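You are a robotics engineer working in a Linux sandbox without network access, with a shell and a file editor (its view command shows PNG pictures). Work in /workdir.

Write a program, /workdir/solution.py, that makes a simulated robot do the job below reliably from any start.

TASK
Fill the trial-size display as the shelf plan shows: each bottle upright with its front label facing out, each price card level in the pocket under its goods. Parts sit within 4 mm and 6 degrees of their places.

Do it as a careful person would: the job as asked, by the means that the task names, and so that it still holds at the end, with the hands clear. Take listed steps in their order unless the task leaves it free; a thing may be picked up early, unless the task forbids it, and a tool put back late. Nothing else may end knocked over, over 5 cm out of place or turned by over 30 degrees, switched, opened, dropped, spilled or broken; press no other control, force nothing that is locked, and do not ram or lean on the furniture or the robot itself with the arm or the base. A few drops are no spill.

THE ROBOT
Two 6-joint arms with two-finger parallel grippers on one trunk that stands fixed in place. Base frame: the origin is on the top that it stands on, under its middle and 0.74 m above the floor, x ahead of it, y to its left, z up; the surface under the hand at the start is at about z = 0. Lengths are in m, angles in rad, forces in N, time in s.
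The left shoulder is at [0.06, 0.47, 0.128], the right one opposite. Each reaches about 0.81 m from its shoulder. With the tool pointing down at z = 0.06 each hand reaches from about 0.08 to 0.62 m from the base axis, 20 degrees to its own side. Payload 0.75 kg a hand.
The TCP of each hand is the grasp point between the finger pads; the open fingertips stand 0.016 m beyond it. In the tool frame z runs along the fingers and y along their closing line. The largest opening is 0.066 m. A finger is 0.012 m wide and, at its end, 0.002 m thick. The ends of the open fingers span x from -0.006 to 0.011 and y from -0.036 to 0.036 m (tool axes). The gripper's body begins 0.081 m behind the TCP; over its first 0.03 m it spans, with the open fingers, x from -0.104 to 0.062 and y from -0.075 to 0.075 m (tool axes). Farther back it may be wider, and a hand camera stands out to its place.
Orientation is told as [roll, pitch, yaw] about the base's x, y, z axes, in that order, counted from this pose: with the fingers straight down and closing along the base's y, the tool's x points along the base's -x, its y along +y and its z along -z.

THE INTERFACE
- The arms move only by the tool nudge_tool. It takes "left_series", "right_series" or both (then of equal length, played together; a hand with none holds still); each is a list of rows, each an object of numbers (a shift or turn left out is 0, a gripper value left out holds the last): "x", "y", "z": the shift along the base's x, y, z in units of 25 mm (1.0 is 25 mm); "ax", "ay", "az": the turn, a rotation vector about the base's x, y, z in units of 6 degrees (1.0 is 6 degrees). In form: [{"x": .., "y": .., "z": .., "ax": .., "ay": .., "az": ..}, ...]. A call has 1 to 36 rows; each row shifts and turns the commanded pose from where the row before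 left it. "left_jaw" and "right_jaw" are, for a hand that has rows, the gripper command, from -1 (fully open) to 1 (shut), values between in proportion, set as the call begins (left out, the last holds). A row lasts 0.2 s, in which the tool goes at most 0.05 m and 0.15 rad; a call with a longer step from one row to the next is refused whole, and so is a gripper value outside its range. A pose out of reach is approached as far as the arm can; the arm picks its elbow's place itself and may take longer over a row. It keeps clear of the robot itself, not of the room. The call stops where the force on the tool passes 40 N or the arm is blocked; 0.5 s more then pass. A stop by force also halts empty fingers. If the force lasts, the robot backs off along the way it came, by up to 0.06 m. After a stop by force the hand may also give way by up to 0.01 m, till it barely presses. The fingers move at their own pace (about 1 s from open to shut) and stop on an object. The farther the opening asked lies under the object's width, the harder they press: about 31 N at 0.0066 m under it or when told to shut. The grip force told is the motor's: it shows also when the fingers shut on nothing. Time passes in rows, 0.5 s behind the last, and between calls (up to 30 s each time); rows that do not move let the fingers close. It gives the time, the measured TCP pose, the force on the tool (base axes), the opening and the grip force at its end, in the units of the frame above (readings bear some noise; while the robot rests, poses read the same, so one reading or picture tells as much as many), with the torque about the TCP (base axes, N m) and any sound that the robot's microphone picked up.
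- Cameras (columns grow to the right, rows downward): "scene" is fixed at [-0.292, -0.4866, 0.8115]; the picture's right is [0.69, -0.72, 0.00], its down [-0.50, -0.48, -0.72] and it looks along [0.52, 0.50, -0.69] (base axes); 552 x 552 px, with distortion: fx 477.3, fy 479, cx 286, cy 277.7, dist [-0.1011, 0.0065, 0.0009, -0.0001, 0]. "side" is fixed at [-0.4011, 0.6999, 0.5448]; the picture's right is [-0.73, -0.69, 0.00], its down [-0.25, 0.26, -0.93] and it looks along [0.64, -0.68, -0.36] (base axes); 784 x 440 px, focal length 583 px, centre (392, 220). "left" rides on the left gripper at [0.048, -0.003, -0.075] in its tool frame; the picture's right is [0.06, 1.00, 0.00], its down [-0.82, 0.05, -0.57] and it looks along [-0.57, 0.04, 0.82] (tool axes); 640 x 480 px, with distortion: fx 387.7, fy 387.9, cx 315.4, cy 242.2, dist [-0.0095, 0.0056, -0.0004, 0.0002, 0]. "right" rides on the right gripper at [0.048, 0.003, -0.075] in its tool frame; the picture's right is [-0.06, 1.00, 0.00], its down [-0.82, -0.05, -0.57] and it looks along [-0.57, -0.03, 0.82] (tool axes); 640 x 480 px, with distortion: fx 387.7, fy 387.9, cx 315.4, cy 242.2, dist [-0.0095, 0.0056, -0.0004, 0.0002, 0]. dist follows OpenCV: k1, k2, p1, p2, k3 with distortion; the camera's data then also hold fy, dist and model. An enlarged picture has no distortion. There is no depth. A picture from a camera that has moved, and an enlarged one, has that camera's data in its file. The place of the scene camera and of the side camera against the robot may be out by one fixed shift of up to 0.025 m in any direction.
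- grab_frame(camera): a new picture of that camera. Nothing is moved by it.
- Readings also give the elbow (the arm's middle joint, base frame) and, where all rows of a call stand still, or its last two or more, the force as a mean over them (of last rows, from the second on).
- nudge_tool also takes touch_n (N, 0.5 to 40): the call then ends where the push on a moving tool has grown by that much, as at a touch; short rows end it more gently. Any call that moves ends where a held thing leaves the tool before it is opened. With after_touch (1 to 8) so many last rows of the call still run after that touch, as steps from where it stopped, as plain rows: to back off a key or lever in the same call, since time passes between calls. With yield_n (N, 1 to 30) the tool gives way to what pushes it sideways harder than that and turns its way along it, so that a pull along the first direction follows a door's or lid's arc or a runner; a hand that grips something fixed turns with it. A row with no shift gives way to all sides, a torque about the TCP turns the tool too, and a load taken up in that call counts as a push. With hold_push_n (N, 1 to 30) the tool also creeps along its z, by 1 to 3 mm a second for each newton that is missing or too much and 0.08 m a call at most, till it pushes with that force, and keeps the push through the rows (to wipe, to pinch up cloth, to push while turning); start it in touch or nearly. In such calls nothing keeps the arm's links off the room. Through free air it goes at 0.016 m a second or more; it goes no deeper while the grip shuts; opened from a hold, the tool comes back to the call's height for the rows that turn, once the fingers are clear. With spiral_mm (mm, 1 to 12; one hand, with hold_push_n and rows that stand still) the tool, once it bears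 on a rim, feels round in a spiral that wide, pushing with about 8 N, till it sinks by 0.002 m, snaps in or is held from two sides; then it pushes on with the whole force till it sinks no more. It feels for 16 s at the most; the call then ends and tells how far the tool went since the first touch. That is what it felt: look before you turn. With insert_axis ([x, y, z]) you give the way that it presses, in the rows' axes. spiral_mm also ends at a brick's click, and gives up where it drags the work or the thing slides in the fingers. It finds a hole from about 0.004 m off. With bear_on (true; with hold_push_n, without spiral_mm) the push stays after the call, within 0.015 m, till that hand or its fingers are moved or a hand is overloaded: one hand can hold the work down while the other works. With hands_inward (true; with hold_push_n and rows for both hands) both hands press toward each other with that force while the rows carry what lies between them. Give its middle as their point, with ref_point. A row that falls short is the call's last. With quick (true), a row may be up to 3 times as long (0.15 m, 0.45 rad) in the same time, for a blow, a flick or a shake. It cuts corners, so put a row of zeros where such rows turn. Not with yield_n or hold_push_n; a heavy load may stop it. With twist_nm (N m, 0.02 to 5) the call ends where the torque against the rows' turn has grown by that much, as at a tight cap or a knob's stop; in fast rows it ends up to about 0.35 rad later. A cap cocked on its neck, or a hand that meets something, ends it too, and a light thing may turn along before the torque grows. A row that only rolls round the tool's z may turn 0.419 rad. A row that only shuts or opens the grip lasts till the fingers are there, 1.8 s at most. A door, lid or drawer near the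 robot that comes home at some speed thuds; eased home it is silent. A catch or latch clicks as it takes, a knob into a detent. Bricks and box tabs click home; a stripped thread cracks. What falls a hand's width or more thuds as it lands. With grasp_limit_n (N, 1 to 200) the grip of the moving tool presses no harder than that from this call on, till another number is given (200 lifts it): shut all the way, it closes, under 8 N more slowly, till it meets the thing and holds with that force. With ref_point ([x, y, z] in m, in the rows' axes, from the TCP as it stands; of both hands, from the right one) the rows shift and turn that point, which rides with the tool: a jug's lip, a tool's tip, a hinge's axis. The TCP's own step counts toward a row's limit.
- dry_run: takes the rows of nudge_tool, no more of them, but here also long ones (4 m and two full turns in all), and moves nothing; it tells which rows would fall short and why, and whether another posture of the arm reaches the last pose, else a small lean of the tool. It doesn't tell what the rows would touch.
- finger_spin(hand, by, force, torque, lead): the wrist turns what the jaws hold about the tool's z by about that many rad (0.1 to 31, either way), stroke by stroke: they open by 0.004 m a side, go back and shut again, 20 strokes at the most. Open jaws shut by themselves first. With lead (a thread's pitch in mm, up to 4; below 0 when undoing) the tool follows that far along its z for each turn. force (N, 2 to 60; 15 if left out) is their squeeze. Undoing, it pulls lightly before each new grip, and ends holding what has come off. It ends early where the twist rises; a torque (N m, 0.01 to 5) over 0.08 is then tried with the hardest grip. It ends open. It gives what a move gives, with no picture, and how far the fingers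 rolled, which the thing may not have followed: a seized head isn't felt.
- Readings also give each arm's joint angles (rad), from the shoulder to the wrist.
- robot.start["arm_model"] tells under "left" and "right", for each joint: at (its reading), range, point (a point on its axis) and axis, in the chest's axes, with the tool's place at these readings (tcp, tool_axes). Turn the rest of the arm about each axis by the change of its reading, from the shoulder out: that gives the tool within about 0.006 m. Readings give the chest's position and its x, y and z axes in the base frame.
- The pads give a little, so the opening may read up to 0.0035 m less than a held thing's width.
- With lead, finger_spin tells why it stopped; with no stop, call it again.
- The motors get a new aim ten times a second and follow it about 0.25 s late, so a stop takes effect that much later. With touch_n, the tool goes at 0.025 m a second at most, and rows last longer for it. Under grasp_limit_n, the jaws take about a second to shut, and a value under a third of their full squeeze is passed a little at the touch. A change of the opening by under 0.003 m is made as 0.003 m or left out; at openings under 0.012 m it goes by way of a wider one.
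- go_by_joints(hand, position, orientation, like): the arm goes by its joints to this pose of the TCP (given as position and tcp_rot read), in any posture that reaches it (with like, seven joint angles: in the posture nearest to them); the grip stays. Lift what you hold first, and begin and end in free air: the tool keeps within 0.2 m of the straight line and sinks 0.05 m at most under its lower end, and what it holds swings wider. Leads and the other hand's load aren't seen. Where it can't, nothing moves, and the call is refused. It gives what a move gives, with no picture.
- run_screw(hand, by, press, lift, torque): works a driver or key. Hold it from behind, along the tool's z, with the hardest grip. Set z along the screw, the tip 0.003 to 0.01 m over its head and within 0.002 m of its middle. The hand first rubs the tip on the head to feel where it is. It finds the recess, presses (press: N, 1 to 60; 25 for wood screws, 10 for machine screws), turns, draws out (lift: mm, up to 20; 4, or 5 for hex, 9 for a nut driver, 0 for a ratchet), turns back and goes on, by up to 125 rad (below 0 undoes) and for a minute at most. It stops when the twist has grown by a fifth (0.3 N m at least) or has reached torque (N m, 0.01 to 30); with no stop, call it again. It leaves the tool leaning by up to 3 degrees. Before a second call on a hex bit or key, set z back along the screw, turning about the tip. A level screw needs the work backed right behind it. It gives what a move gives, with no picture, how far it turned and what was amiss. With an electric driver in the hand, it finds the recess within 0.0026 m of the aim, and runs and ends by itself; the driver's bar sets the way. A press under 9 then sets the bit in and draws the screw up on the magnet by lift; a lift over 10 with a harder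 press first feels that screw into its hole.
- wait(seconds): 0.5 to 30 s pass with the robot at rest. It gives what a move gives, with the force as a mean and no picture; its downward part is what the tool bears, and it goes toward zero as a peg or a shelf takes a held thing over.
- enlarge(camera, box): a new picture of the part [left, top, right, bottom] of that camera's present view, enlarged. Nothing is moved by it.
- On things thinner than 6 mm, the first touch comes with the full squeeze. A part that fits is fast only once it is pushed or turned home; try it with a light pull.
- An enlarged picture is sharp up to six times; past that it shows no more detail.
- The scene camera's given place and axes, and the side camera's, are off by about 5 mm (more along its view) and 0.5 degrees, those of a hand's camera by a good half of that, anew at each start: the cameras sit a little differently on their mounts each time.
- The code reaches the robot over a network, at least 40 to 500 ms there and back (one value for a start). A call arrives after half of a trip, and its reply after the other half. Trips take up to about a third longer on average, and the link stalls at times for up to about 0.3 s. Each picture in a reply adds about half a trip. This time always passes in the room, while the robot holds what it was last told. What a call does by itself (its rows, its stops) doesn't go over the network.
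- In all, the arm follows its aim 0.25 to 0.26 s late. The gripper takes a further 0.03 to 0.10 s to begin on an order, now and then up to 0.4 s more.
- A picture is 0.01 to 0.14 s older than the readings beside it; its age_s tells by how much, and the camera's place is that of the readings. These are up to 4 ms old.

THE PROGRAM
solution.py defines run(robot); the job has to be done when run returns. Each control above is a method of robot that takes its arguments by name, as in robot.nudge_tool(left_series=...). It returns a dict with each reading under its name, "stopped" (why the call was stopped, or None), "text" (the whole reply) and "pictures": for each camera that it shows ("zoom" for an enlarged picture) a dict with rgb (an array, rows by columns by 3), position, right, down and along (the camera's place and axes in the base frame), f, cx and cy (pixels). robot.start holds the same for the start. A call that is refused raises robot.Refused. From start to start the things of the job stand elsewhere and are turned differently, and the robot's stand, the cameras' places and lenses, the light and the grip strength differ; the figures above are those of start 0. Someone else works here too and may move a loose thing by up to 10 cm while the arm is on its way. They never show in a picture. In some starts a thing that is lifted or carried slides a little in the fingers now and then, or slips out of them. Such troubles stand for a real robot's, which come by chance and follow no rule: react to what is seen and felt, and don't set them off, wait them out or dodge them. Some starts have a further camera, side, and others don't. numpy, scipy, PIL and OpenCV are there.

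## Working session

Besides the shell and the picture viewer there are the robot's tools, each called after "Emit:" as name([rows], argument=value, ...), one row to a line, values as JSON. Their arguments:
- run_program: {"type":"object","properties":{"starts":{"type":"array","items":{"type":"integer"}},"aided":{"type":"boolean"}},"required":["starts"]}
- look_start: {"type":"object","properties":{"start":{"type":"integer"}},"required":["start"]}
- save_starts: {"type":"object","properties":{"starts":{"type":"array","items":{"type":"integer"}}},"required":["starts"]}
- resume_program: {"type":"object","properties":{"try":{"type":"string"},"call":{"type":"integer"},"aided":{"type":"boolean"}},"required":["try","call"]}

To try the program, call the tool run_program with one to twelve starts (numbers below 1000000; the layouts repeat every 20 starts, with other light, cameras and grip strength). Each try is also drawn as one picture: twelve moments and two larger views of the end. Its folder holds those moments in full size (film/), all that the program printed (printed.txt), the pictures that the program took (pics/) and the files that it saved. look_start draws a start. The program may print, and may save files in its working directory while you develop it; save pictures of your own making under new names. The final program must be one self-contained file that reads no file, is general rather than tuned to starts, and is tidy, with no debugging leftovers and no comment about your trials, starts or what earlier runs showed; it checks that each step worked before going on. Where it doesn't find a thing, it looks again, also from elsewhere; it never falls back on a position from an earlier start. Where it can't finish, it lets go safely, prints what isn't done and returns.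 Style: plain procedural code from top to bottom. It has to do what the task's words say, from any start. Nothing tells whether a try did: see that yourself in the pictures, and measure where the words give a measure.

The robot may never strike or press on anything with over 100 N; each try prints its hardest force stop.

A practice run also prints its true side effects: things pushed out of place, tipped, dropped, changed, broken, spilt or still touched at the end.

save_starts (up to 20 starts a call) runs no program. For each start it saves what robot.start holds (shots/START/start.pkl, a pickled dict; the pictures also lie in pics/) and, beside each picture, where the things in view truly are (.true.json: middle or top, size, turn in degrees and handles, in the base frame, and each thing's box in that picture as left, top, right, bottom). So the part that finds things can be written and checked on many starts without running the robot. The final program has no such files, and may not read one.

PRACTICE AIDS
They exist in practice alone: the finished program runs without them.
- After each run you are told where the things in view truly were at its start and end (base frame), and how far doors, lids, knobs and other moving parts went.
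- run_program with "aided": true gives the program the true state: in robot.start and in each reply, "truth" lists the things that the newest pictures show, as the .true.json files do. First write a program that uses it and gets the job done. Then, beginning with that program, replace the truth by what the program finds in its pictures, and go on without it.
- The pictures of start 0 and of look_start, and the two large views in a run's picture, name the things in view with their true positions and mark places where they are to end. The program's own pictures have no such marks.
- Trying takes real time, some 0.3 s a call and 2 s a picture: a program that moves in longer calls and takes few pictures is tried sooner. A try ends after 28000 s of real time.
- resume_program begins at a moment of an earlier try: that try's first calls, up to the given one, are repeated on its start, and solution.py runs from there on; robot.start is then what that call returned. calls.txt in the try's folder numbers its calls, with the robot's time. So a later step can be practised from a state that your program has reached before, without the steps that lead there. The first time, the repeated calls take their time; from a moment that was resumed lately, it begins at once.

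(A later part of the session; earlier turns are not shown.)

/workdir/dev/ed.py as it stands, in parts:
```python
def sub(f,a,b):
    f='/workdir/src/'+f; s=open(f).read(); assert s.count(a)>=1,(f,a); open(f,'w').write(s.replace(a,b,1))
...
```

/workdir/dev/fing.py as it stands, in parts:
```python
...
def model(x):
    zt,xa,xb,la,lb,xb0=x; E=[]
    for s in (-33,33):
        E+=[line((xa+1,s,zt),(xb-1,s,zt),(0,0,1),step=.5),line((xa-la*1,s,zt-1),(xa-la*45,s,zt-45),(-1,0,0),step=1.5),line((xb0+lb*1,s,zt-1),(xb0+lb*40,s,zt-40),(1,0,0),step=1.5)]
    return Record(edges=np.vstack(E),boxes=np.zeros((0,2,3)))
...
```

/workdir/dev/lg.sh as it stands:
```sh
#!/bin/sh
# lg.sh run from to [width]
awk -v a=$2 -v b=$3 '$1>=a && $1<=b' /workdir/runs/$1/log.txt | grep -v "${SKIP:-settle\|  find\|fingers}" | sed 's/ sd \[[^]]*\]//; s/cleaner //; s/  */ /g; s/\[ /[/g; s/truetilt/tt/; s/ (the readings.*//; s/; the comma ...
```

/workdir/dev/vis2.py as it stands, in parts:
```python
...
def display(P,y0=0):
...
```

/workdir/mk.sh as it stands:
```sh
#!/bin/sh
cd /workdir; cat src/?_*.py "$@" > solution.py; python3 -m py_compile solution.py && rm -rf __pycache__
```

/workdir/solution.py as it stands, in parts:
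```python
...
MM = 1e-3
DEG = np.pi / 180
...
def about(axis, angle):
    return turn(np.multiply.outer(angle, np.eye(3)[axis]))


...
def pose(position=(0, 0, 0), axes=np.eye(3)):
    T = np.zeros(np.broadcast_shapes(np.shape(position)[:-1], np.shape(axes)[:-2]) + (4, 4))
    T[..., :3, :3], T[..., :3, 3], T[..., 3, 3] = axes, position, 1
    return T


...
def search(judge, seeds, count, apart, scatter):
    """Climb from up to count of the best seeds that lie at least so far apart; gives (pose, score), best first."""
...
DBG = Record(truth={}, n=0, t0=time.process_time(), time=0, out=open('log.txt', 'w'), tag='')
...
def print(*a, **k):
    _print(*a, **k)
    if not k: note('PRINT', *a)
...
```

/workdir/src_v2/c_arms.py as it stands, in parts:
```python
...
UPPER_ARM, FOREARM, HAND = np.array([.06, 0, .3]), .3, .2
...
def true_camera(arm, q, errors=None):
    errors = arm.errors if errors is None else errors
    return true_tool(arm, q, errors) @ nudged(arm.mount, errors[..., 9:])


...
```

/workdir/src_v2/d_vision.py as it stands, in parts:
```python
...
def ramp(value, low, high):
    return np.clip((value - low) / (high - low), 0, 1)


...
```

```bash
cd /workdir && SKIP=zzz dev/lg.sh 035_start217 1076 1186 260; echo; SKIP=zzz dev/lg.sh 035_start217 1303 1403 260; echo; SKIP=zzz dev/lg.sh 035_start216 1418 1479 260;  SKIP=zzz dev/lg.sh 035_start216 1853 1915 260
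```

```text
1076 watch fl 0.99/0.4 to 0.84/0.2 ba 0.83/0.1 ba 0.77/0.2 di 0.78/0.3
1076 CARRY call 531 bathroom bottle left cost 1.8 thick 24 [482.7 467.1 0.6] -> [380.9 35.3 71.2] az -45 pitch 15 cpu 3.2
1083 fingers 66.0 -> 65.7 0.1
1090 settle 1 [1.2 -11.4 -9. 0.3 1.6 -0.3] [0.6 -1.4 -1.9 -0. 0.2 0. ] [4.7, 0.5, 1.2]
1091 locate bathroom bottle im181-182 score 0.85 q 0.71 col 0.29 front 1.0 at [482.8 465.7 0.1] -47 tilt 0 | err [-0.5 -0.5 1. ] yaw -1 tt 0 moved [0.2 -1.4 -0.5 0.1 0. 0.1] le54/85 si161/207
1094 fingers 46.0 -> 45.6 0.1
1097 settle 1 [0.1 6.9 27.6 -0.3 -0. -0.1] [0.5 0.2 1.5 -0.1 -0.3 0. ] [-0.1, 1.5, -0.1]
1100 settle 1 [0.5 0.2 23.5 -0.1 -0.3 0. ] [0.1 -0.6 -1.6 -0. 0.3 -0. ] [0.9, 0.2, -1.0]
1102 settle 1 [0.1 -0.6 1.4 -0. 0.3 -0. ] [0.4 0. -0.1 -0. -0.2 -0.1] [9.0, 1.1, 2.6]
1104 fingers 0.0 -> 23.2 25.1
1124 settle 0 [0.8 0.1 -0.2 -0.1 0.2 0.2] [0.8 0.1 -0.2 -0.1 0.2 0.2] [-0.3, 0.5, -3.3]
1138 held1 bathroom bottle im183-186 score 0.99 q 0.71 col 0.53 front 2.4 at [384. 32.4 98.1] 1 tilt 2 | err [-0.6 -0.3 1. ] yaw 0 tt 2 moved [3. -2.9 -1. -1.2 -1. 1.3] le70/94 sc99/138 ri122/180 si96/129
1138 to go [3.1 -2.8 26.9 -1.3 -0.9 1.4]
1142 settle 1 [0.9 0.4 20.9 -1.3 -0.9 1.4] [0.2 0.1 -0.4 0.1 -0.1 0.3] [1.4, -0.8, -0.7]
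1145 held1 bathroom bottle im187-190 score 0.96 q 0.69 col 0.51 front 1.9 at [381.4 34.7 76.8] 0 tilt 0 | err [-0.3 -0.3 0.7] yaw 0 tt 0 moved [-0. -0.9 -0. -0.3 -0.1 -0.1] le70/94 sc77/113 ri133/194 si92/129
1145 to go [0.5 -0.5 5.6 -0.2 -0.2 0.2]
1152 held1 bathroom bottle im191-194 score 0.95 q 0.69 col 0.51 front 2.0 at [381.5 34.4 72. ] 0 tilt 0 | err [0. 0.2 1. ] yaw 0 tt 0 moved [-0.8 1.1 0. 0.3 0.3 0. ] le67/93 sc75/114 ri136/199 si92/128
1152 to go [0.6 -0.8 0.8 -0. -0.1 0.1]
1155 fingers 46.0 -> 46.3 0.0
1158 PRINT deliver: out of the left arm's reach
1158 PRINT Recovering from a mishap with the bathroom bottle.
1181 AGAIN bathroom bottle
1181 locate bathroom bottle im195-198 score 0.84 q 0.62 col 0.46 front 0.9 at [381.7 34.3 71.8] 1 tilt 0 | err [0. -0.7 0.8] yaw 1 tt 0 moved [0.2 -0.2 0.6 -0.2 -0.2 1.2] sc80/135 ri80/156 le107/143 si93/138
1186 watch fl 1.00/0.4 fl 0.97/0.1 to 0.82/0.2 to 0.90/0.2 ba 0.80/0.2 ba 0.85/0.1 di 0.77/0.3 di 0.88/0.2
1186 CARRY call 588 floor bottle left cost 0.9 thick 24 [129.4 -18.4 -0.6] -> [312.8 305.2 41. ] az -15 pitch -0 cpu 0.0

1303 watch to 0.83/0.1 ba 0.82/0.1 di 0.77/0.3
1303 CARRY call 652 disinfectant bottle right cost 5.5 thick 23 [524.9 -96.2 0.1] -> [105. 81.7 0. ] az 105 pitch 22 cpu 1.8
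1308 fingers 66.0 -> 65.9 0.1
1318 settle 0 [-1.5 -1.5 1.7 0.1 0. 0. ] [-1.5 -1.5 1.7 0.1 0. 0. ] [-2.5, -2.1, 0.1]
1320 find disinfectant bottle True im227-227 score 0.29 q 0.54 col 0.50 front 0.0 at [524.7 -98.6 0. ] 1 tilt 0 | err [-0.8 -1.9 0.9] yaw 174 tt 0 cpu 2.7
1320 locate disinfectant bottle im227-227 score 0.54 q 0.57 col 0.33 front 0.0 at [525.3 -97.8 0.1] -174 tilt 0 | err [-0.4 -1.5 1. ] yaw -2 tt 0 moved [0.4 -1.6 -0. -0.1 0. -4.6] ri39/59
1324 fingers 46.0 -> 46.1 0.0
1327 settle 1 [-11.4 -1.4 29.4 0.2 0. 4.6] [-0.6 0.2 -0.8 0. -0.1 -0.2] [-9.9, -10.6, -3.9]
1338 settle 5 [-0.6 0.2 21.2 0. -0.1 -0.2] [1.1 -0.7 -0.6 -0.2 -0. 0. ] [7.2, 7.1, 0.8]
1352 settle 6 [1.1 -0.7 2.4 -0.2 -0. 0. ] [-0.1 0.1 -1.2 0. 0.1 -0. ] [-9.2, -9.0, -3.1]
1354 fingers 0.0 -> 22.1 25.1
1370 STOP call 675 stopped in row 16 (right hand): the held thing left the tool
1370 PRINT deliver: the right arm stopped: stopped in row 16 (right hand): the held thing left the tool
1370 PRINT Recovering from a mishap with the disinfectant bottle.
1372 fingers 46.0 -> 46.3 0.0
1379 fingers 66.0 -> 65.9 0.0
1391 AGAIN disinfectant bottle
1391 find disinfectant bottle True im228-231 score 0.78 q 0.70 col 0.53 front 0.5 at [99.6 79.8 18.3] -26 tilt 72 | err [0.1 -1.5 -0.7] yaw -0 tt 73 cpu 7.4
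1391 locate disinfectant bottle im228-231 score 0.78 q 0.70 col 0.53 front 0.5 at [99.6 79.8 18.3] -26 tilt 72 | err [0.1 -1.5 -0.7] yaw -0 tt 73 moved [-5.6 -2.1 -14.7 25.4 68.2 18.5] sc125/161 ri55/104 le32/44 si80/100
1403 watch fl 0.91/0.2 fl 0.91/0.1 to 0.84/0.2 to 0.89/0.2 ba 0.80/0.1 ba 0.85/0.1 di 0.77/0.1 di 0.80/0.2
1403 CARRY call 692 disinfectant bottle left cost 6.0 thick 45 [99.6 79.8 18.3] -> [312.8 215.2 41. ] az 45 pitch 45 cpu 1.5

1418 watch to 0.88/0.2 ba 0.58/0.6 di 0.85/0.2
1418 CARRY call 781 disinfectant bottle right cost 1.7 thick 23 [532.9 -303.7 0.5] -> [339.7 17.7 41. ] az 60 pitch 15 cpu 0.0
1420 fingers 66.0 -> 66.1 0.1
1431 settle 2 [10.9 -17.2 -12.1 -0.8 2.2 -0.7] [-0.4 -1.6 1.2 -0. -0.1 0.1] [-2.2, -1.3, -1.4]
1432 locate disinfectant bottle im249-251 score 0.84 q 0.73 col 0.58 front 0.8 at [532.2 -302.9 0.5] -67 tilt 0 | err [-0. -1.1 1.4] yaw -0 tt 0 moved [-0.7 0.8 -0. 0.2 -0.1 0.6] ri47/62 sc48/77 si129/161
1435 fingers 46.0 -> 45.9 0.1
1438 settle 1 [-5.9 -1.8 30.9 -0.3 -0. -0.6] [-1.2 0. -0.4 -0. -0.1 0.1] [-5.9, -1.6, -2.5]
1440 settle 1 [-1.2 0. 21.6 -0. -0.1 0.1] [-0.4 0.3 -0.5 -0. -0.1 -0. ] [7.3, 3.4, 2.0]
1453 settle 6 [-0.4 0.3 2.5 -0. -0.1 -0. ] [0.8 0.2 -0. 0.2 -0. -0.1] [-0.6, 0.2, -0.8]
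1454 fingers 0.0 -> 22.1 20.7
1457 STOP call 800 stopped in row 7 (right hand): the held thing left the tool
1457 PRINT pick: the right arm stopped: stopped in row 7 (right hand): the held thing left the tool
1457 PRINT Recovering from a mishap with the disinfectant bottle.
1459 fingers 46.0 -> 45.9 0.1
1466 fingers 66.0 -> 66.1 0.0
1474 AGAIN disinfectant bottle
1474 find disinfectant bottle True im252-255 score 0.83 q 0.71 col 0.63 front 0.5 at [530.9 -302.4 0.3] -70 tilt 0 | err [-0.1 -1.4 1.2] yaw -0 tt 0 cpu 0.9
1474 locate disinfectant bottle im252-255 score 0.83 q 0.71 col 0.63 front 0.5 at [530.9 -302.4 0.3] -70 tilt 0 | err [-0.1 -1.4 1.2] yaw -0 tt 0 moved [-0.7 1.4 -26.7 0.1 0.1 -2.8] sc47/77 ri16/25 le0/0 si132/164
1479 watch fl 0.94/0.4 fl 0.81/0.2 to 0.87/0.2 to 0.88/0.2 ba 0.84/0.1 ba 0.57/0.6 di 0.83/0.1 di 0.87/0.2
1479 CARRY call 817 toilet bottle left cost 2.3 thick 22 [306.9 224.6 -0.8] -> [339.3 -72.3 41. ] az -45 pitch 22 cpu 0.0
1853 watch ba 0.84/0.3
1853 CARRY call 1020 bathroom bottle right cost 0.8 thick 24 [149.7 -43. -1.1] -> [338.9 -162.3 41. ] az 30 pitch 7 cpu 0.0
1855 fingers 66.0 -> 66.1 0.2
1864 settle 1 [-1.8 -1.7 1.8 0.7 -1.4 1.2] [-1. 0.4 0.2 0.1 -0.3 0.2] [-0.2, -0.1, 0.7]
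1867 locate bathroom bottle im325-328 score 0.95 q 0.70 col 0.46 front 2.9 at [149.6 -43.7 -1.5] 15 tilt 1 | err [0.1 0.2 -0.6] yaw 1 tt 0 moved [-0.1 -0.7 -0.4 -0.1 0. 0.4] ri60/117 sc142/187 le138/188 si103/131
1870 fingers 46.0 -> 45.9 0.0
1875 settle 2 [-3.1 -0.9 30.7 0.2 -0.2 -0.4] [-0.1 -0. -0.8 0. 0.1 -0.1] [0.6, -2.3, -2.2]
1877 settle 1 [-0.1 -0. 21.2 0. 0.1 -0.1] [0.3 0.3 0.5 0.2 0.1 -0.1] [0.9, 4.7, 1.1]
1886 settle 4 [0.3 0.3 3.5 0.2 0.1 -0.1] [0.4 -0.3 0.5 -0.1 -0. -0.2] [0.6, -1.0, -2.4]
1888 fingers 0.0 -> 23.5 21.4
1890 STOP call 1039 stopped in row 8 (right hand): the held thing left the tool
1890 PRINT pick: the right arm stopped: stopped in row 8 (right hand): the held thing left the tool
1890 PRINT Recovering from a mishap with the bathroom bottle.
1892 fingers 46.0 -> 46.2 0.1
1899 fingers 66.0 -> 66.1 0.2
1909 AGAIN bathroom bottle
1909 find bathroom bottle True im329-332 score 0.84 q 0.59 col 0.53 front 0.7 at [149.2 -45.7 -0.8] 18 tilt 0 | err [-0.8 -0.9 0.2] yaw -1 tt 0 cpu 1.2
1909 locate bathroom bottle im329-332 score 0.84 q 0.59 col 0.53 front 0.7 at [149.2 -45.7 -0.8] 18 tilt 0 | err [-0.8 -0.9 0.2] yaw -1 tt 0 moved [-0.5 -2.8 -24.7 0.2 0.3 2.9] sc106/186 ri41/64 le107/187 si64/98
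1915 watch fl 0.88/0.4 fl 0.82/0.2 to 0.85/0.3 to 0.81/0.1 ba 0.84/0.1 ba 0.85/0.1 di 0.88/0.2 di 0.78/0.2
1915 CARRY call 1056 bathroom bottle right cost 0.9 thick 24 [149.2 -45.7 -0.8] -> [338.9 -162.3 41. ] az -15 pitch 7 cpu 0.0
```

```bash
cd /workdir && cat src/e_motion.py
```

```text
# ---------------------------------------------------------------- keeping clear

def chain(start, end, radii):
    """Balls of these radii (mm), evenly spread from start to end."""
    points = np.moveaxis(np.linspace(start, end, len(radii)), 0, -2)
    return np.concatenate([points, np.broadcast_to(np.array(radii)[:, None] * MM, points.shape[:-1] + (1,))], -1)


def moved_balls(T, balls):
    points = apply(T, balls[:, :3])
    return np.concatenate([points, np.broadcast_to(balls[:, 3:], points.shape[:-1] + (1,))], -1)


HAND_BALLS = np.vstack([balls_at(grid([-4, 19], np.linspace(-58, 58, 6), [-97]), 20),
                        balls_at([(-80, 0, -108), (-45, 0, -110), (50, 0, -84), (0, 0, -140)], [34, 28, 16, 38])])
ROBOT_BALLS = np.vstack([chain((0, 0, .02), (-.005, 0, .08), [58, 45]), chain((-.015, 0, .13), (-.14, 0, .63), [30] * 12),
                         *[chain(shoulder * [1, 1, -.2], shoulder, [115, 70, 60]) for shoulder in SHOULDERS.values()]])

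# The robot keeps each hand 10 mm from its arm's foot, which is two upright cylinders of these radii and heights.
FOOT_RADII, FOOT_HEIGHTS = np.array([(108, 38), (74, 158)]) * MM


def hand_balls(gap):
    fingers = [(x, side * (gap / 2 / MM + y), z, radius) for side in (-1, 1)
               for x, y, z, radius in ((4, 1.5, 11, 5.5), (5, 2.5, 1, 8), (5, 4, -14, 11), (6, 7, -34, 15), (7, 11, -60, 20))]
    return np.vstack([np.array(fingers) * MM, HAND_BALLS])


def arm_balls(arm, q, gap):
    elbow, wrist, _ = elbow_and_wrist(arm.name, q + arm.errors[:6])
    links = chain(wrist + arm.errors[6:9], elbow + arm.errors[6:9], [48, 45, 38, 32, 35, 45, 68])
    return np.concatenate([moved_balls(true_tool(arm, q), hand_balls(gap)), links], -2)


def robot_balls(arms):
    balls = [ROBOT_BALLS]
    for arm in arms:
        shoulder, q = SHOULDERS[arm.name] + arm.errors[6:9], arm.q + arm.errors[:6]
        corner = shoulder + about(2, q[0]) @ about(1, q[1]) @ (UPPER_ARM * UP)
        balls += [arm_balls(arm, arm.q, arm.gap), chain(shoulder, corner, [40, 38, 36, 36, 36, 36, 40, 50])]
    return np.vstack(balls)


def room_around(balls, boxes, others):
    """For each set of balls, its least distance from the top, from the boxes and from the other balls."""
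    frames, corners = boxes
    flat = balls.reshape(-1, 4).astype(np.float32)
    nearest = flat[:, 2].copy()
    for frame, (low, high) in zip(frames.astype(np.float32), corners.astype(np.float32)):
        local = frame[:3, :3] @ flat[:, :3].T + frame[:3, 3:]
        outside = np.maximum(np.maximum(low[:, None] - local, local - high[:, None]), 0)
        nearest = np.minimum(nearest, np.sqrt((outside * outside).sum(0)))
    others = others.astype(np.float32)
    for first in range(0, len(flat), 10000):
        part = slice(first, first + 10000)
        squares = (flat[part, :3] ** 2).sum(1)[:, None] - 2 * flat[part, :3] @ others[:, :3].T + (others[:, :3] ** 2).sum(1)
        nearest[part] = np.minimum(nearest[part], (np.sqrt(abs(squares)) - others[:, 3]).min(1))
    return (nearest - flat[:, 3]).reshape(balls.shape[:-1]).min(-1)


def room_by_foot(arm, q, gap):
    """How much nearer to the arm's own foot the robot would let the hand go, at each of these joint readings."""
    x, y, z, radius = np.moveaxis(moved_balls(tool_for(arm.name, q), hand_balls(gap)), -1, 0)[..., None]
    aside = np.hypot(x - SHOULDERS[arm.name][0], y - SHOULDERS[arm.name][1]) - FOOT_RADII
    return (np.hypot(np.maximum(aside, 0), np.maximum(z - FOOT_HEIGHTS, 0)) - radius).min((-2, -1)) - 10 * MM


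def solids(world, but=None):
    return [thing for thing in world.fixtures + world.parts if thing is not but]


def obstacles(world, but=None):
    return box_set(solids(world, but) + world.no_go)


def clearance(world, arm, q):
    """How much room the arm and what it holds would have at each of these joint readings."""
    balls = arm_balls(arm, q, arm.gap)
    if arm.held:
        balls = np.concatenate([balls, moved_balls(true_tool(arm, q) @ arm.grip, arm.held.model.balls)], -2)
    room = room_around(balls, obstacles(world, arm.held), robot_balls([other_arm(world, arm)]))
    return np.minimum(room, room_by_foot(arm, q, arm.gap))


def other_arm(world, arm):
    return world.arms[world.arms[0] is arm]


def play(q):
    """How far the joints are from the ends of their ranges."""
    return np.minimum(q - JOINT_RANGES[:, 0], JOINT_RANGES[:, 1] - q).min(-1)


def joint_line(start, end):
    return np.linspace(start, end, int(length((end - start) * LEVERS) / .012) + 3)


def toll(room):
    """How many times its length a way counts where it leaves this much room."""
    return 1 + (1.3 * MARGIN / np.maximum(room, 2 * MM)) ** 3


def waypoints(arm, ends, count):
    """Joint readings, scattered over the space between and round these two, through which a way might lead."""
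    tools = true_tool(arm, ends)
    low, high = tools[:, :3, 3].min(0) - (.22, .12, .03), tools[:, :3, 3].max(0) + (.08, .12, .2)
    between = true_tool(arm, ends[0] + rng.random((count, 1)) * (ends[1] - ends[0]))
    between[:, :3, 3] = rng.uniform(low, high, (count, 3))
    close = [nudged(tool, rng.normal(size=(count // 12, 6)) * [.025, .025, .025, .06, .06, .1] + [0, 0, .04, 0, 0, 0]) for tool in tools]
    above = [raised(tool, np.arange(.02, .2, .02)) for tool in tools]
    q = readings_for(arm, np.vstack([nudged(between, rng.normal(size=(count, 6)) * [0, 0, 0, .2, .2, .25]), *close, *above]))
    return q[play(q) > 0]


def cheapest_way(nodes, pairs, guesses, cost, hop):
    """The cheapest way from the first node to the second over these pairs, whose guessed costs are checked as needed."""
    costs, checked = dict(zip(map(tuple, np.sort(pairs)), guesses)), set()
    for _ in range(400):
        graph = csr_matrix((np.fromiter(costs.values(), float) + hop, np.transpose(list(costs))), (len(nodes),) * 2)
        distances, previous = dijkstra(graph, False, 1, return_predecessors=True)
        if distances[0] > 1e5:
            break
        way = [0]
        while way[-1] != 1:
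            way.append(previous[way[-1]])
        fresh = {(min(pair), max(pair)) for pair in zip(way, way[1:])} - checked
        if not fresh:
            return nodes[way]
        costs.update({pair: cost(*nodes[list(pair)]) for pair in fresh})
        checked |= fresh
    return None


def route(world, arm, goal):
    """Joint readings that lead from where the arm is to goal, by a way that is short and roomy."""
    ends = np.array([arm.q, goal])
    room = clearance(world, arm, ends)
    if room[1] < -6 * MM or play(goal) < -.1:
        raise Trouble('the %s arm cannot get there' % arm.name)

    def least(q, margin, widening):
        return np.minimum((room - 2 * MM + widening * length((q[:, None] - ends) * LEVERS)).min(1), margin)

    def cost(start, end):
        q = joint_line(start, end)
        gaps = clearance(world, arm, q)
        return length((end - start) * LEVERS) * toll(gaps).mean() + 1e6 * (gaps < least(q, 6 * MM, .05)).any()

    direct = joint_line(*ends)
    if (clearance(world, arm, direct) > least(direct, 2 * MARGIN, .3)).all():
        return [goal]
    for count in (2500, 6000, 12000):
        nodes = waypoints(arm, ends, count)
        gaps = clearance(world, arm, nodes)
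        free = gaps > least(nodes, 6 * MM, .05)
        nodes, tolls = np.vstack([ends, nodes[free]]), toll(np.r_[room, gaps[free]])
        spans, neighbours = cKDTree(nodes * LEVERS).query(nodes * LEVERS, range(2, min(len(nodes), 16) + 1))
        pairs = np.column_stack([np.repeat(np.arange(len(nodes)), neighbours.shape[1]), neighbours.ravel()])
        way = cheapest_way(nodes, pairs, spans.ravel() * tolls[pairs].mean(1), cost, .005)
        if way is not None:
            way = np.vstack([ends, way[1:-1]])
            pairs = np.column_stack(np.triu_indices(len(way), 1))
            return cheapest_way(way, pairs, length((way[pairs[:, 0]] - way[pairs[:, 1]]) * LEVERS), cost, .08)[1:]
    raise Trouble('no free way for the %s arm' % arm.name)


# ---------------------------------------------------------------- moving

def take_readings(world, reply):
    for arm in world.arms:
        arm.q, arm.gap = joints_for(arm.name, read_tool(reply, arm.name)), reply[arm.name + '_finger_gap']
        if arm.held:
            arm.held.T = true_tool(arm, arm.q) @ arm.grip


def command(world, arm, rows, **options):
    reply = world.robot.nudge_tool(**{arm.name + '_series': rows}, **options)
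    take_readings(world, reply)
    if reply['stopped'] or any('out of reach' in key for key in reply):
        arm.aim, arm.sag = read_tool(reply, arm.name), USUAL_SAG
        raise Trouble('the %s arm stopped: %s' % (arm.name, reply['stopped'] or 'out of reach'))


def drive(world, arm, path, speed):
    """Ease the arm along these closely spaced joint readings, leading each joint by its sag and its friction."""
    tools = tool_for(arm.name, path)
    steps = offset(tools[1:], tools[:-1])
    marks = np.r_[0, np.cumsum(np.maximum(length(steps[:, :3]) / .032, length(steps[:, 3:]) / .1))]
    order = np.arange(int(marks[-1] / speed) + 3)
    shares = np.cumsum(np.minimum(np.minimum(order + 1, len(order) - order), 3))
    q, slack, aims, rows = arm.q, 0, [], []
    for mark in shares / shares[-1] * marks[-1]:
        last, q = q, np.array([np.interp(mark, marks, joint) for joint in path.T])
        slack = np.clip(slack + (q - last) / .002, -1, 1)
        aims.append(q + arm.sag + FRICTION * slack)
    for aim in tool_for(arm.name, np.array(aims + aims[-1:] * 3 + [q + arm.sag])):
        step, arm.aim = offset(aim, arm.aim), aim
        parts = int(max(length(step[:3]) / .048, length(step[3:]) / .14)) + 1
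        rows += [dict(zip(('x', 'y', 'z', 'ax', 'ay', 'az'), map(float, step / parts / ROW_UNITS)))] * parts
    for first in range(0, len(rows), 36):
        command(world, arm, rows[first:first + 36])
    arm.sag = np.clip(arm.sag + (q - arm.q) * np.clip(marks[-1] / 3, .55, .9), -.09, .09)


def travel_to_readings(world, arm, goal):
    arm.fix = pose()
    for q in route(world, arm, goal):
        path = np.linspace(arm.q, q, 40)
        drive(world, arm, path, np.clip(clearance(world, arm, path).min() / .035, .3, .7 if arm.held else .9))


def travel(world, arm, T):
    arm.fix = pose()
    travel_to_readings(world, arm, readings_for(arm, T))


def glide(world, arm, T, speed=.25):
    """Move the tool in a straight line."""
    now = true_tool(arm, arm.q)
    path = readings_for(arm, nudged(now, np.outer(np.linspace(0, 1, 12), offset(T, now))))
    if play(path[-1]) < min(-.12, play(arm.q)):
        raise Trouble('out of the %s arm\'s reach' % arm.name)
    drive(world, arm, path, speed)


def settle(world, arm, T, within=.8 * MM):
    """Bring the tool to this pose, and correct what the soft joints leave over; it does not push on against something."""
    misses, sags = [], []
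    for _ in range(6):
        misses.append(offset(T, true_tool(arm, arm.q)) * [1, 1, 1, .1, .1, .1])
        sags.append(arm.sag)
        if max(length(misses[-1].reshape(2, 3))) < within:
            break
        if len(misses) > 2 and length(misses[-1]) > 2 * MM and length(misses[-1] - misses[-3]) < .7 * MM:
            arm.sag = sags[-3]
            break
        glide(world, arm, T)


def set_fingers(world, arm, gap):
    command(world, arm, [{}] * 3, **{arm.name + '_jaw': float(1 - 2 * gap / OPEN)})
```

```bash
cd /workdir && ./mk.sh && wc -l solution.py && awk 'length>140' solution.py | wc -l && python3 - <<'EOF'
import ast,re
s=open('solution.py').read(); t=ast.parse(s)
names=[n.name for n in t.body if isinstance(n,(ast.FunctionDef,ast.ClassDef))]+[x.id for n in t.body if isinstance(n,ast.Assign) for tg in n.targets for x in ast.walk(tg) if isinstance(x,ast.Name)]
print('unused',[n for n in names if len(re.findall(r'\b'+n+r'\b',s))<2])
for f in ast.walk(t):
    if isinstance(f,ast.FunctionDef):
        st={x.id for x in ast.walk(f) if isinstance(x,ast.Name) and isinstance(x.ctx,ast.Store)}|{a.arg for a in f.args.args}
        ld={x.id for x in ast.walk(f) if isinstance(x,ast.Name) and isinstance(x.ctx,ast.Load)}
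        if st-ld-{'_'}: print(f.name,st-ld-{'_'})
print([l for l in s.splitlines() if re.search(r'truth|open\(|pickle|imwrite|DBG',l)])
EOF
sed -n '/^def label_marks/,/^def bottle_model/p' solution.py; cp solution.py solution_v3.py; rm -rf src_v3; cp -r src src_v3
```

```text
1954 solution.py
8
unused ['run']
[]
def label_marks(spec, surface):
    """Pairs of zones on both labels whose brightness tells the front label from the back label.

    The front label has a dark band and a picture on a light field; the back label is white, with a bar code.
    A mark counts with its weight where the ratio of its zones is at the first of its shades, and against it at the second.
    """
    ends, middle = np.outer([-1, 1], spec.labels[1][0] - np.array([8, 13])).ravel(), np.array([-5, -15, 5, 15])
    low, high = np.add(spec.band, (2, -2)), spec.band[1] + np.array([3, 22])
    band, code, field, emblem = [grid(np.linspace(*heights, 5), across * DEG)
                                 for heights, across in ((low, ends), (low, middle), (high, ends), (spec.emblem, middle))]
    marks = []
    for side, sign in ((0, 1), (np.pi, -1)):
        for zones, weight, shades in (((band, field), .8, (.53, .93)), ((emblem, field), .4, (.73, .97)), ((code, band), -.4, (.75, 1.05))):
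            z, angle = np.add(zones, (0, side)).transpose(2, 0, 1)
            marks.append(Record(points=surface(z, angle) * MM, weight=sign * weight, shades=shades,
                                normals=unit(np.cross(UP, surface(z, angle + .01) - surface(z, angle)))))
    return marks


def bottle_model(spec):
```

```bash
cd /workdir && awk 'length>132 {print FILENAME":"FNR": "length": "$0}' src/*.py
```

```text
src/b_models.py:93: 140:         for zones, weight, shades in (((band, field), .8, (.53, .93)), ((emblem, field), .4, (.73, .97)), ((code, band), -.4, (.75, 1.05))):
src/b_models.py:165: 149:         edges += [foot, right, left] + [line((-.5, y[0], z), (-.5, y[1], z), way * UP, 'green', front, step=2.5) for z, way in ((20, -1), (25.9, 1))]
src/b_models.py:208: 135:         edges += [line((x, y, a), (x, y, b), (-1, s, 0), outer=1) for x, a, b in ((lip[0], 0, lip[1]), (-68, lip[1], 41), (9, 49, 71))]
src/b_models.py:229: 134:     drawings = [spots(np.vstack([on_board(lane + np.array([-3, 6, 15]), [99, 170, 177]), on_board(lane - np.array([14, 23]), [198])]),
src/b_models.py:242: 138:             ((-.3, 15.9), (8, 15.9), UP, .5), ((-1.5, 14.9), (-8.4, -29), (-1, 0, 0), 1.5), ((9.6, 14.9), (22.1, -24), (1, 0, 0), 1.5))]))
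src/c_arms.py:9: 137: FINGER_PIECES = [[(17, (-2.5, 10.5), (-.7, 3.5)), (-50, (-15, 27.5), (-.7, 21))], [(-49, (-15, 29), (0, 32)), (-72, (-15, 31), (0, 32))]]
src/c_arms.py:41: 141:     shoulder = np.arctan2(np.hypot(x, y), z) - bend - np.arccos(np.clip((upper ** 2 + span ** 2 - FOREARM ** 2) / (2 * upper * span), -1, 1))
src/c_arms.py:74: 137:                   mount=inverse(T) @ make_view(start['pictures'][name]).T, errors=np.zeros(len(LIKELY_ERRORS)), fix=pose(), sightings=[])
src/c_arms.py:94: 134:         arm.errors = arm.errors + LIKELY_ERRORS * np.linalg.solve(H, np.einsum('kai,ki->a', pulls, miss) - arm.errors / LIKELY_ERRORS)
src/d_vision.py:193: 134:                                           ('yellow', 66, 9, .18), ('green', 95, 25, .05), ('wood', 25, 12, .07), ('red', 8, 14, .15)):
src/d_vision.py:194: 147:             share[colour] = np.exp(-.5 * (np.angle(chroma * np.exp(-1j * hue * DEG), deg=True) / width) ** 2) * ramp(abs(chroma), least, 2 * least)
src/d_vision.py:196: 138:         sharp = np.array([share[c] - .5 if c == 'pale' else 1.3 * share[c] - .3 - .5 * share['pale'] for c in COLOURS], np.float32) * free
src/d_vision.py:242: 140:     return lambda poses, rough: look_up(layers[rough], directions, apply((inverse(view.T) @ poses).astype(np.float32), points), view).sum(1)
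src/e_motion.py:111: 137:     close = [nudged(tool, rng.normal(size=(count // 12, 6)) * [.025, .025, .025, .06, .06, .1] + [0, 0, .04, 0, 0, 0]) for tool in tools]
src/f_looking.py:165: 143:             view.T, view.covariance = (true_camera(camera.arm, view.q), 4 * camera.covariance) if camera.arm else (camera.T, camera.covariance)
src/g_parts.py:84: 135:         found.score = .5 * quality(found) / part.model.crisp + .5 * colour_score(found, found.views, boxes) + .1 * np.tanh(found.front)
src/g_parts.py:135: 144:     rests = [pose(np.hypot(depth * np.cos(roll), width * np.sin(roll)) * UP, about(1, np.pi / 2) @ about(2, roll)) @ pose(-part.model.middle[0])
src/g_parts.py:164: 143:     seeds = np.vstack([world.rail.T @ pose(4 * MM * UP) @ shifts, world.display.T @ pose(np.array([ROWS[0][1], 0, ROWS[0][2]]) * MM) @ shifts])
src/g_parts.py:206: 133:     return [set_right(world, view) for view in [take(world, arm.name)] + [take(world, name, middle_of(part), .13) for name in names]]
src/g_parts.py:246: 144:     suits = np.array([[colour_score(Record(T=T, model=Record(spots=np.c_[rows[:, :6], [COLOURS.index(spec.colour)] * len(rows)])), views, boxes)
src/g_parts.py:318: 142:             world.places.append(Record(sort=sort, kind=kind, row=row, T=world.display.T @ pose(np.array([x, y, z]) * MM), part=None, tries=0))
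src/h_job.py:213: 134:     play_in_hand = np.diag(np.square([3 * MM, .7 * MM, 3 * MM, .7 * DEG, 5 * DEG, .7 * DEG])) if is_card(part) else spread(4, 4, 4, 5)
src/h_job.py:217: 136:         swings = tool @ pose(carry.hold.pads, about(1, np.arange(-94.5, 95, 4.5) * DEG)) @ pose(-carry.hold.pads) @ inverse(carry.grasp)
src/h_job.py:320: 137:     costs = tool_costs(world, carry.arm, part, carry.hold, spots @ inverse(carry.arm.grip)) + 5 * length(spots[:, :3, 3] - part.T[:3, 3])
src/h_job.py:342: 133:     room = room_around(moved_balls(raised(arm.held.T, heights), arm.held.model.balls), box_set(solids(world, arm.held)), ROBOT_BALLS)
src/h_job.py:409: 136:         print('Not done: the %s %s %s.' % (place.kind, place.sort, ('in its pocket', 'in the back row', 'in the front row')[place.row]))
```

```bash
cd /workdir && cat src/f_looking.py
```

```text
# ---------------------------------------------------------------- looking

LOCKED_ON = .42


def make_camera(picture, arm):
    view = make_view(picture)
    bend = picture['dist'][0] if picture.get('dist') is not None else 0
    return Record(T=view.T, focal=view.focal, centre=view.centre, free=view.free, bend=bend, arm=arm, sure=bool(arm),
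                  covariance=spread(2, 2, .4, .4) if arm else spread(25, 25, 1, 1))


def blank_view(world, name):
    """What this camera has in view, without a picture."""
    camera = world.cameras[name]
    arm = camera.arm
    view = Record(name=name, T=true_camera(arm, arm.q) if arm else camera.T, focal=camera.focal, centre=camera.centre,
                  free=camera.free.copy(), balls=robot_balls([each for each in world.arms if each is not arm]))
    if arm:
        mask_fingers(view, arm)
    return view


def take(world, name, middle=None, radius=0):
    """A new picture from this camera, enlarged to the ball round middle if that is given."""
    camera = world.cameras[name]
    size, arm, share = np.array(camera.free.shape[::-1]), camera.arm, 1
    if arm:
        take_readings(world, world.robot.wait(seconds=.5))
    blank = blank_view(world, name)
    if middle is not None:
        local = (middle - blank.T[:3, 3]) @ blank.T[:3, :3]
        flat = local[:2] / max(local[2], .01)
        share = max(2 * radius * camera.focal[0] / max(local[2], .01) / size.min(), 1 / 6)
    if share < .8:
        centre = flat * max(1 + camera.bend * flat @ flat, .8) * camera.focal + camera.centre
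        corner = np.clip(centre - share * size / 2, 0, size - share * size)
        reply = world.robot.enlarge(camera=name, box=[int(edge) for edge in np.r_[corner, corner + share * size]])
    else:
        reply = world.robot.grab_frame(camera=name)
    view = make_view(reply['pictures']['zoom' if share < .8 else name])
    if arm:
        view.q = arm.q
        mask_fingers(view, arm)
    view.name, view.T, view.balls, view.covariance = name, blank.T, blank.balls, camera.covariance
    return view


def vantage(world, arm, targets):
    """Joint readings at which this arm's camera has a good view of these points (rows of point and normal)."""
    points, normals, count = targets[:, :3], targets[:, 3:6], 4000
    eyes = rng.uniform((-.08, -.2, .13), (.55, .6, .42), (count, 3)) * [1, arm.side, 1]
    rays = points.mean(0) - eyes
    axes = pointing(np.arctan2(rays[:, 1], rays[:, 0]) + rng.normal(0, .08, count),
                    np.arccos(-unit(rays)[:, 2]) - rng.uniform(18, 45, count) * DEG)
    q = readings_for(arm, pose(eyes - axes @ arm.mount[:3, 3], axes))
    q = q[(play(q) > .08) & (length(rays) > .17)]
    q = q[clearance(world, arm, q) > MARGIN + 12 * MM]
    other = other_arm(world, arm)
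    q = q[room_around(arm_balls(arm, q, arm.gap), box_set([]), arm_balls(other, other.q, other.gap)) > 55 * MM]
    if not len(q):
        raise Trouble('the %s arm has nowhere to look from' % arm.name)
    cameras = true_camera(arm, q)
    rays = cameras[:, None, :3, 3] - points
    worth = np.clip((unit(rays) * normals).sum(-1), 0, .8) / np.sqrt(length(rays) + .1)
    view, boxes, best = blank_view(world, arm.name), box_set(solids(world)), (-1, 0)
    for k in np.argsort(-worth.sum(1))[:200]:
        view.T = cameras[k]
        lifted = points + 7 * MM * unit(rays[k])
        best = max(best, (worth[k] @ in_sight(view, lifted, boxes) / (1 + .1 * length((q[k] - arm.q) * LEVERS)), k))
    return q[best[1]]


def turn_camera_to(world, arm, targets):
    travel_to_readings(world, arm, vantage(world, arm, targets))


def park(world, arm):
    """Bring the hand to where it is out of the way and its camera looks over the top."""
    T = pose((.14, arm.side * .5, .33), pointing(-1.1 * arm.side, .15))
    if length(offset(tool_for(arm.name, arm.q), T) * [1, 1, 1, .1, .1, .1]) > .04:
        travel_to_readings(world, arm, joints_for(arm.name, T))


def park_both(world):
    for arm in sorted(world.arms, key=lambda arm: true_tool(arm, arm.q)[0, 3]):
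        attempt(park, world, arm)


def learn(world, view):
    """Take a camera pose that was measured against the display into the calibration."""
    camera = world.cameras[view.name]
    if camera.arm:
        camera.arm.sightings.append((view.q, view.T, view.covariance))
        calibrate(camera.arm)
    else:
        camera.T, camera.covariance, camera.sure = view.T, view.covariance + spread(.5, .5, .05, .05), True


def usable_cameras(world):
    return [name for name, camera in world.cameras.items() if camera.sure]


def retry_cameras(world):
    """Give the fixed cameras whose pose is not yet known another try at the display."""
    for name, camera in world.cameras.items():
        if not camera.sure:
            view = take(world, name, world.display.T[:3, 3], .25)
            if search_camera(view, world.display, solids(world)) > LOCKED_ON:
                learn(world, view)


def find_display(display, views):
    """Find the display roughly, by its colours; a finding counts if two cameras lock on to its edges there."""
    seeds = standing(np.arange(.15, .6, .02), np.arange(-.4, .4, .02), np.arange(-30, 31, 6) * DEG)
    by_colour = colour_judge(display.model.spots, views)
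    for T, _ in search(lambda poses, _: by_colour(poses, True), seeds, 20, .06, spread(12, 0, 0, 3)):
        if sum(search_camera(Record(**vars(view)), Record(model=display.model, T=T), []) > LOCKED_ON for view in views) > 1:
            display.T = T
            break


def survey(world):
    """Look the top over from above with every camera, find the display, and calibrate on it."""
    display = world.display
    for arm in world.arms:
        park(world, arm)
    views = [take(world, name, np.array([.3, 0, .05]), .5) for name in world.cameras]
    find_display(display, views)
    for arm in world.arms:
        for x, y, z, azimuth, pitch in LOOKOUTS:
            y = max(y + arm.side * display.T[1, 3], INNERMOST)
            attempt(travel, world, arm, pose((x, arm.side * y, z), pointing(arm.side * azimuth, pitch)))
            views.append(take(world, arm.name))
        park(world, arm)
        own = [view for view in views if view.name == arm.name]
        find_mount(arm, own)
        for view in own:
            view.T = true_camera(arm, view.q)
    find_display(display, views)
    guesses, weights = [], []
    for view in views:
        told = view.T
        view.sure = search_camera(view, display, []) > LOCKED_ON
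        guesses.append(offset(told @ inverse(view.T) @ display.T, display.T))
        weights.append([1, 1, 1, 1, 1, 1 if world.cameras[view.name].arm else 30 / (1 + view.covariance[5, 5] / (.5 * DEG) ** 2)])
    for view, guess in zip(views, guesses):
        view.sure &= length((guess - np.median(guesses, 0))[:2]) < .07
    sure = [view.sure for view in views]
    if sum(sure) < 3:
        raise Trouble('the display is not to be found')
    rough = display.T
    display.T = nudged(rough, np.average(np.array(guesses)[sure], 0, np.array(weights)[sure]) * [1, 1, 0, 0, 0, 1])
    for view in compress(views, sure):
        view.T = display.T @ inverse(rough) @ view.T
        learn(world, view)
        view.covariance = view.covariance + spread(.5, .5, .05, .05)
    retry_cameras(world)
    views = [view for view in views if world.cameras[view.name].sure]
    for view in views:
        if not view.sure:
            camera = world.cameras[view.name]
            view.T, view.covariance = (true_camera(camera.arm, view.q), 4 * camera.covariance) if camera.arm else (camera.T, camera.covariance)
    return views
```

```bash
cd /workdir/dev && cat > e1.py <<'EOF'
from ed import *
sub('b_models.py',"(((band, field), .8, (.53, .93)), ((emblem, field), .4, (.73, .97)), ((code, band), -.4, (.75, 1.05))):","(((band, field), .8, (.53, .93)), ((emblem, field), .4, (.73, .97)),\n                                      ((code, band), -.4, (.75, 1.05))):")
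sub('b_models.py',"front, step=2.5) for z, way in ((20, -1), (25.9, 1))]","front, step=2.5)\n                                        for z, way in ((20, -1), (25.9, 1))]")
sub('c_arms.py',"    shoulder = np.arctan2(np.hypot(x, y), z) - bend - np.arccos(np.clip((upper ** 2 + span ** 2 - FOREARM ** 2) / (2 * upper * span), -1, 1))","    shoulder = (np.arctan2(np.hypot(x, y), z) - bend\n                - np.arccos(np.clip((upper ** 2 + span ** 2 - FOREARM ** 2) / (2 * upper * span), -1, 1)))")
sub('d_vision.py',"share[colour] = np.exp(-.5 * (np.angle(chroma * np.exp(-1j * hue * DEG), deg=True) / width) ** 2) * ramp(abs(chroma), least, 2 * least)","share[colour] = (np.exp(-.5 * (np.angle(chroma * np.exp(-1j * hue * DEG), deg=True) / width) ** 2)\n                             * ramp(abs(chroma), least, 2 * least))")
sub('f_looking.py',"view.T, view.covariance = (true_camera(camera.arm, view.q), 4 * camera.covariance) if camera.arm else (camera.T, camera.covariance)","view.T, view.covariance = ((true_camera(camera.arm, view.q), 4 * camera.covariance) if camera.arm\n                                       else (camera.T, camera.covariance))")
sub('g_parts.py',"about(2, roll)) @ pose(-part.model.middle[0])\n             for roll","about(2, roll))\n             @ pose(-part.model.middle[0]) for roll")
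sub('g_parts.py',"@ shifts, world.display.T @ pose(","@ shifts,\n                       world.display.T @ pose(")
sub('g_parts.py',"* len(rows)])), views, boxes)\n                       for spec","* len(rows)])),\n                                    views, boxes) for spec")
sub('g_parts.py',"* MM), part=None, tries=0))","* MM),\n                                       part=None, tries=0))")
EOF
python3 e1.py && cd .. && ./mk.sh && awk 'length>140' solution.py | wc -l && python3 -c "
import ast
print(ast.dump(ast.parse(open('solution.py').read()))==ast.dump(ast.parse(open('solution_v3.py').read())))" && cp solution.py solution_v3.py && rm -rf src_v3 && cp -r src src_v3
```

```text
0
True
```

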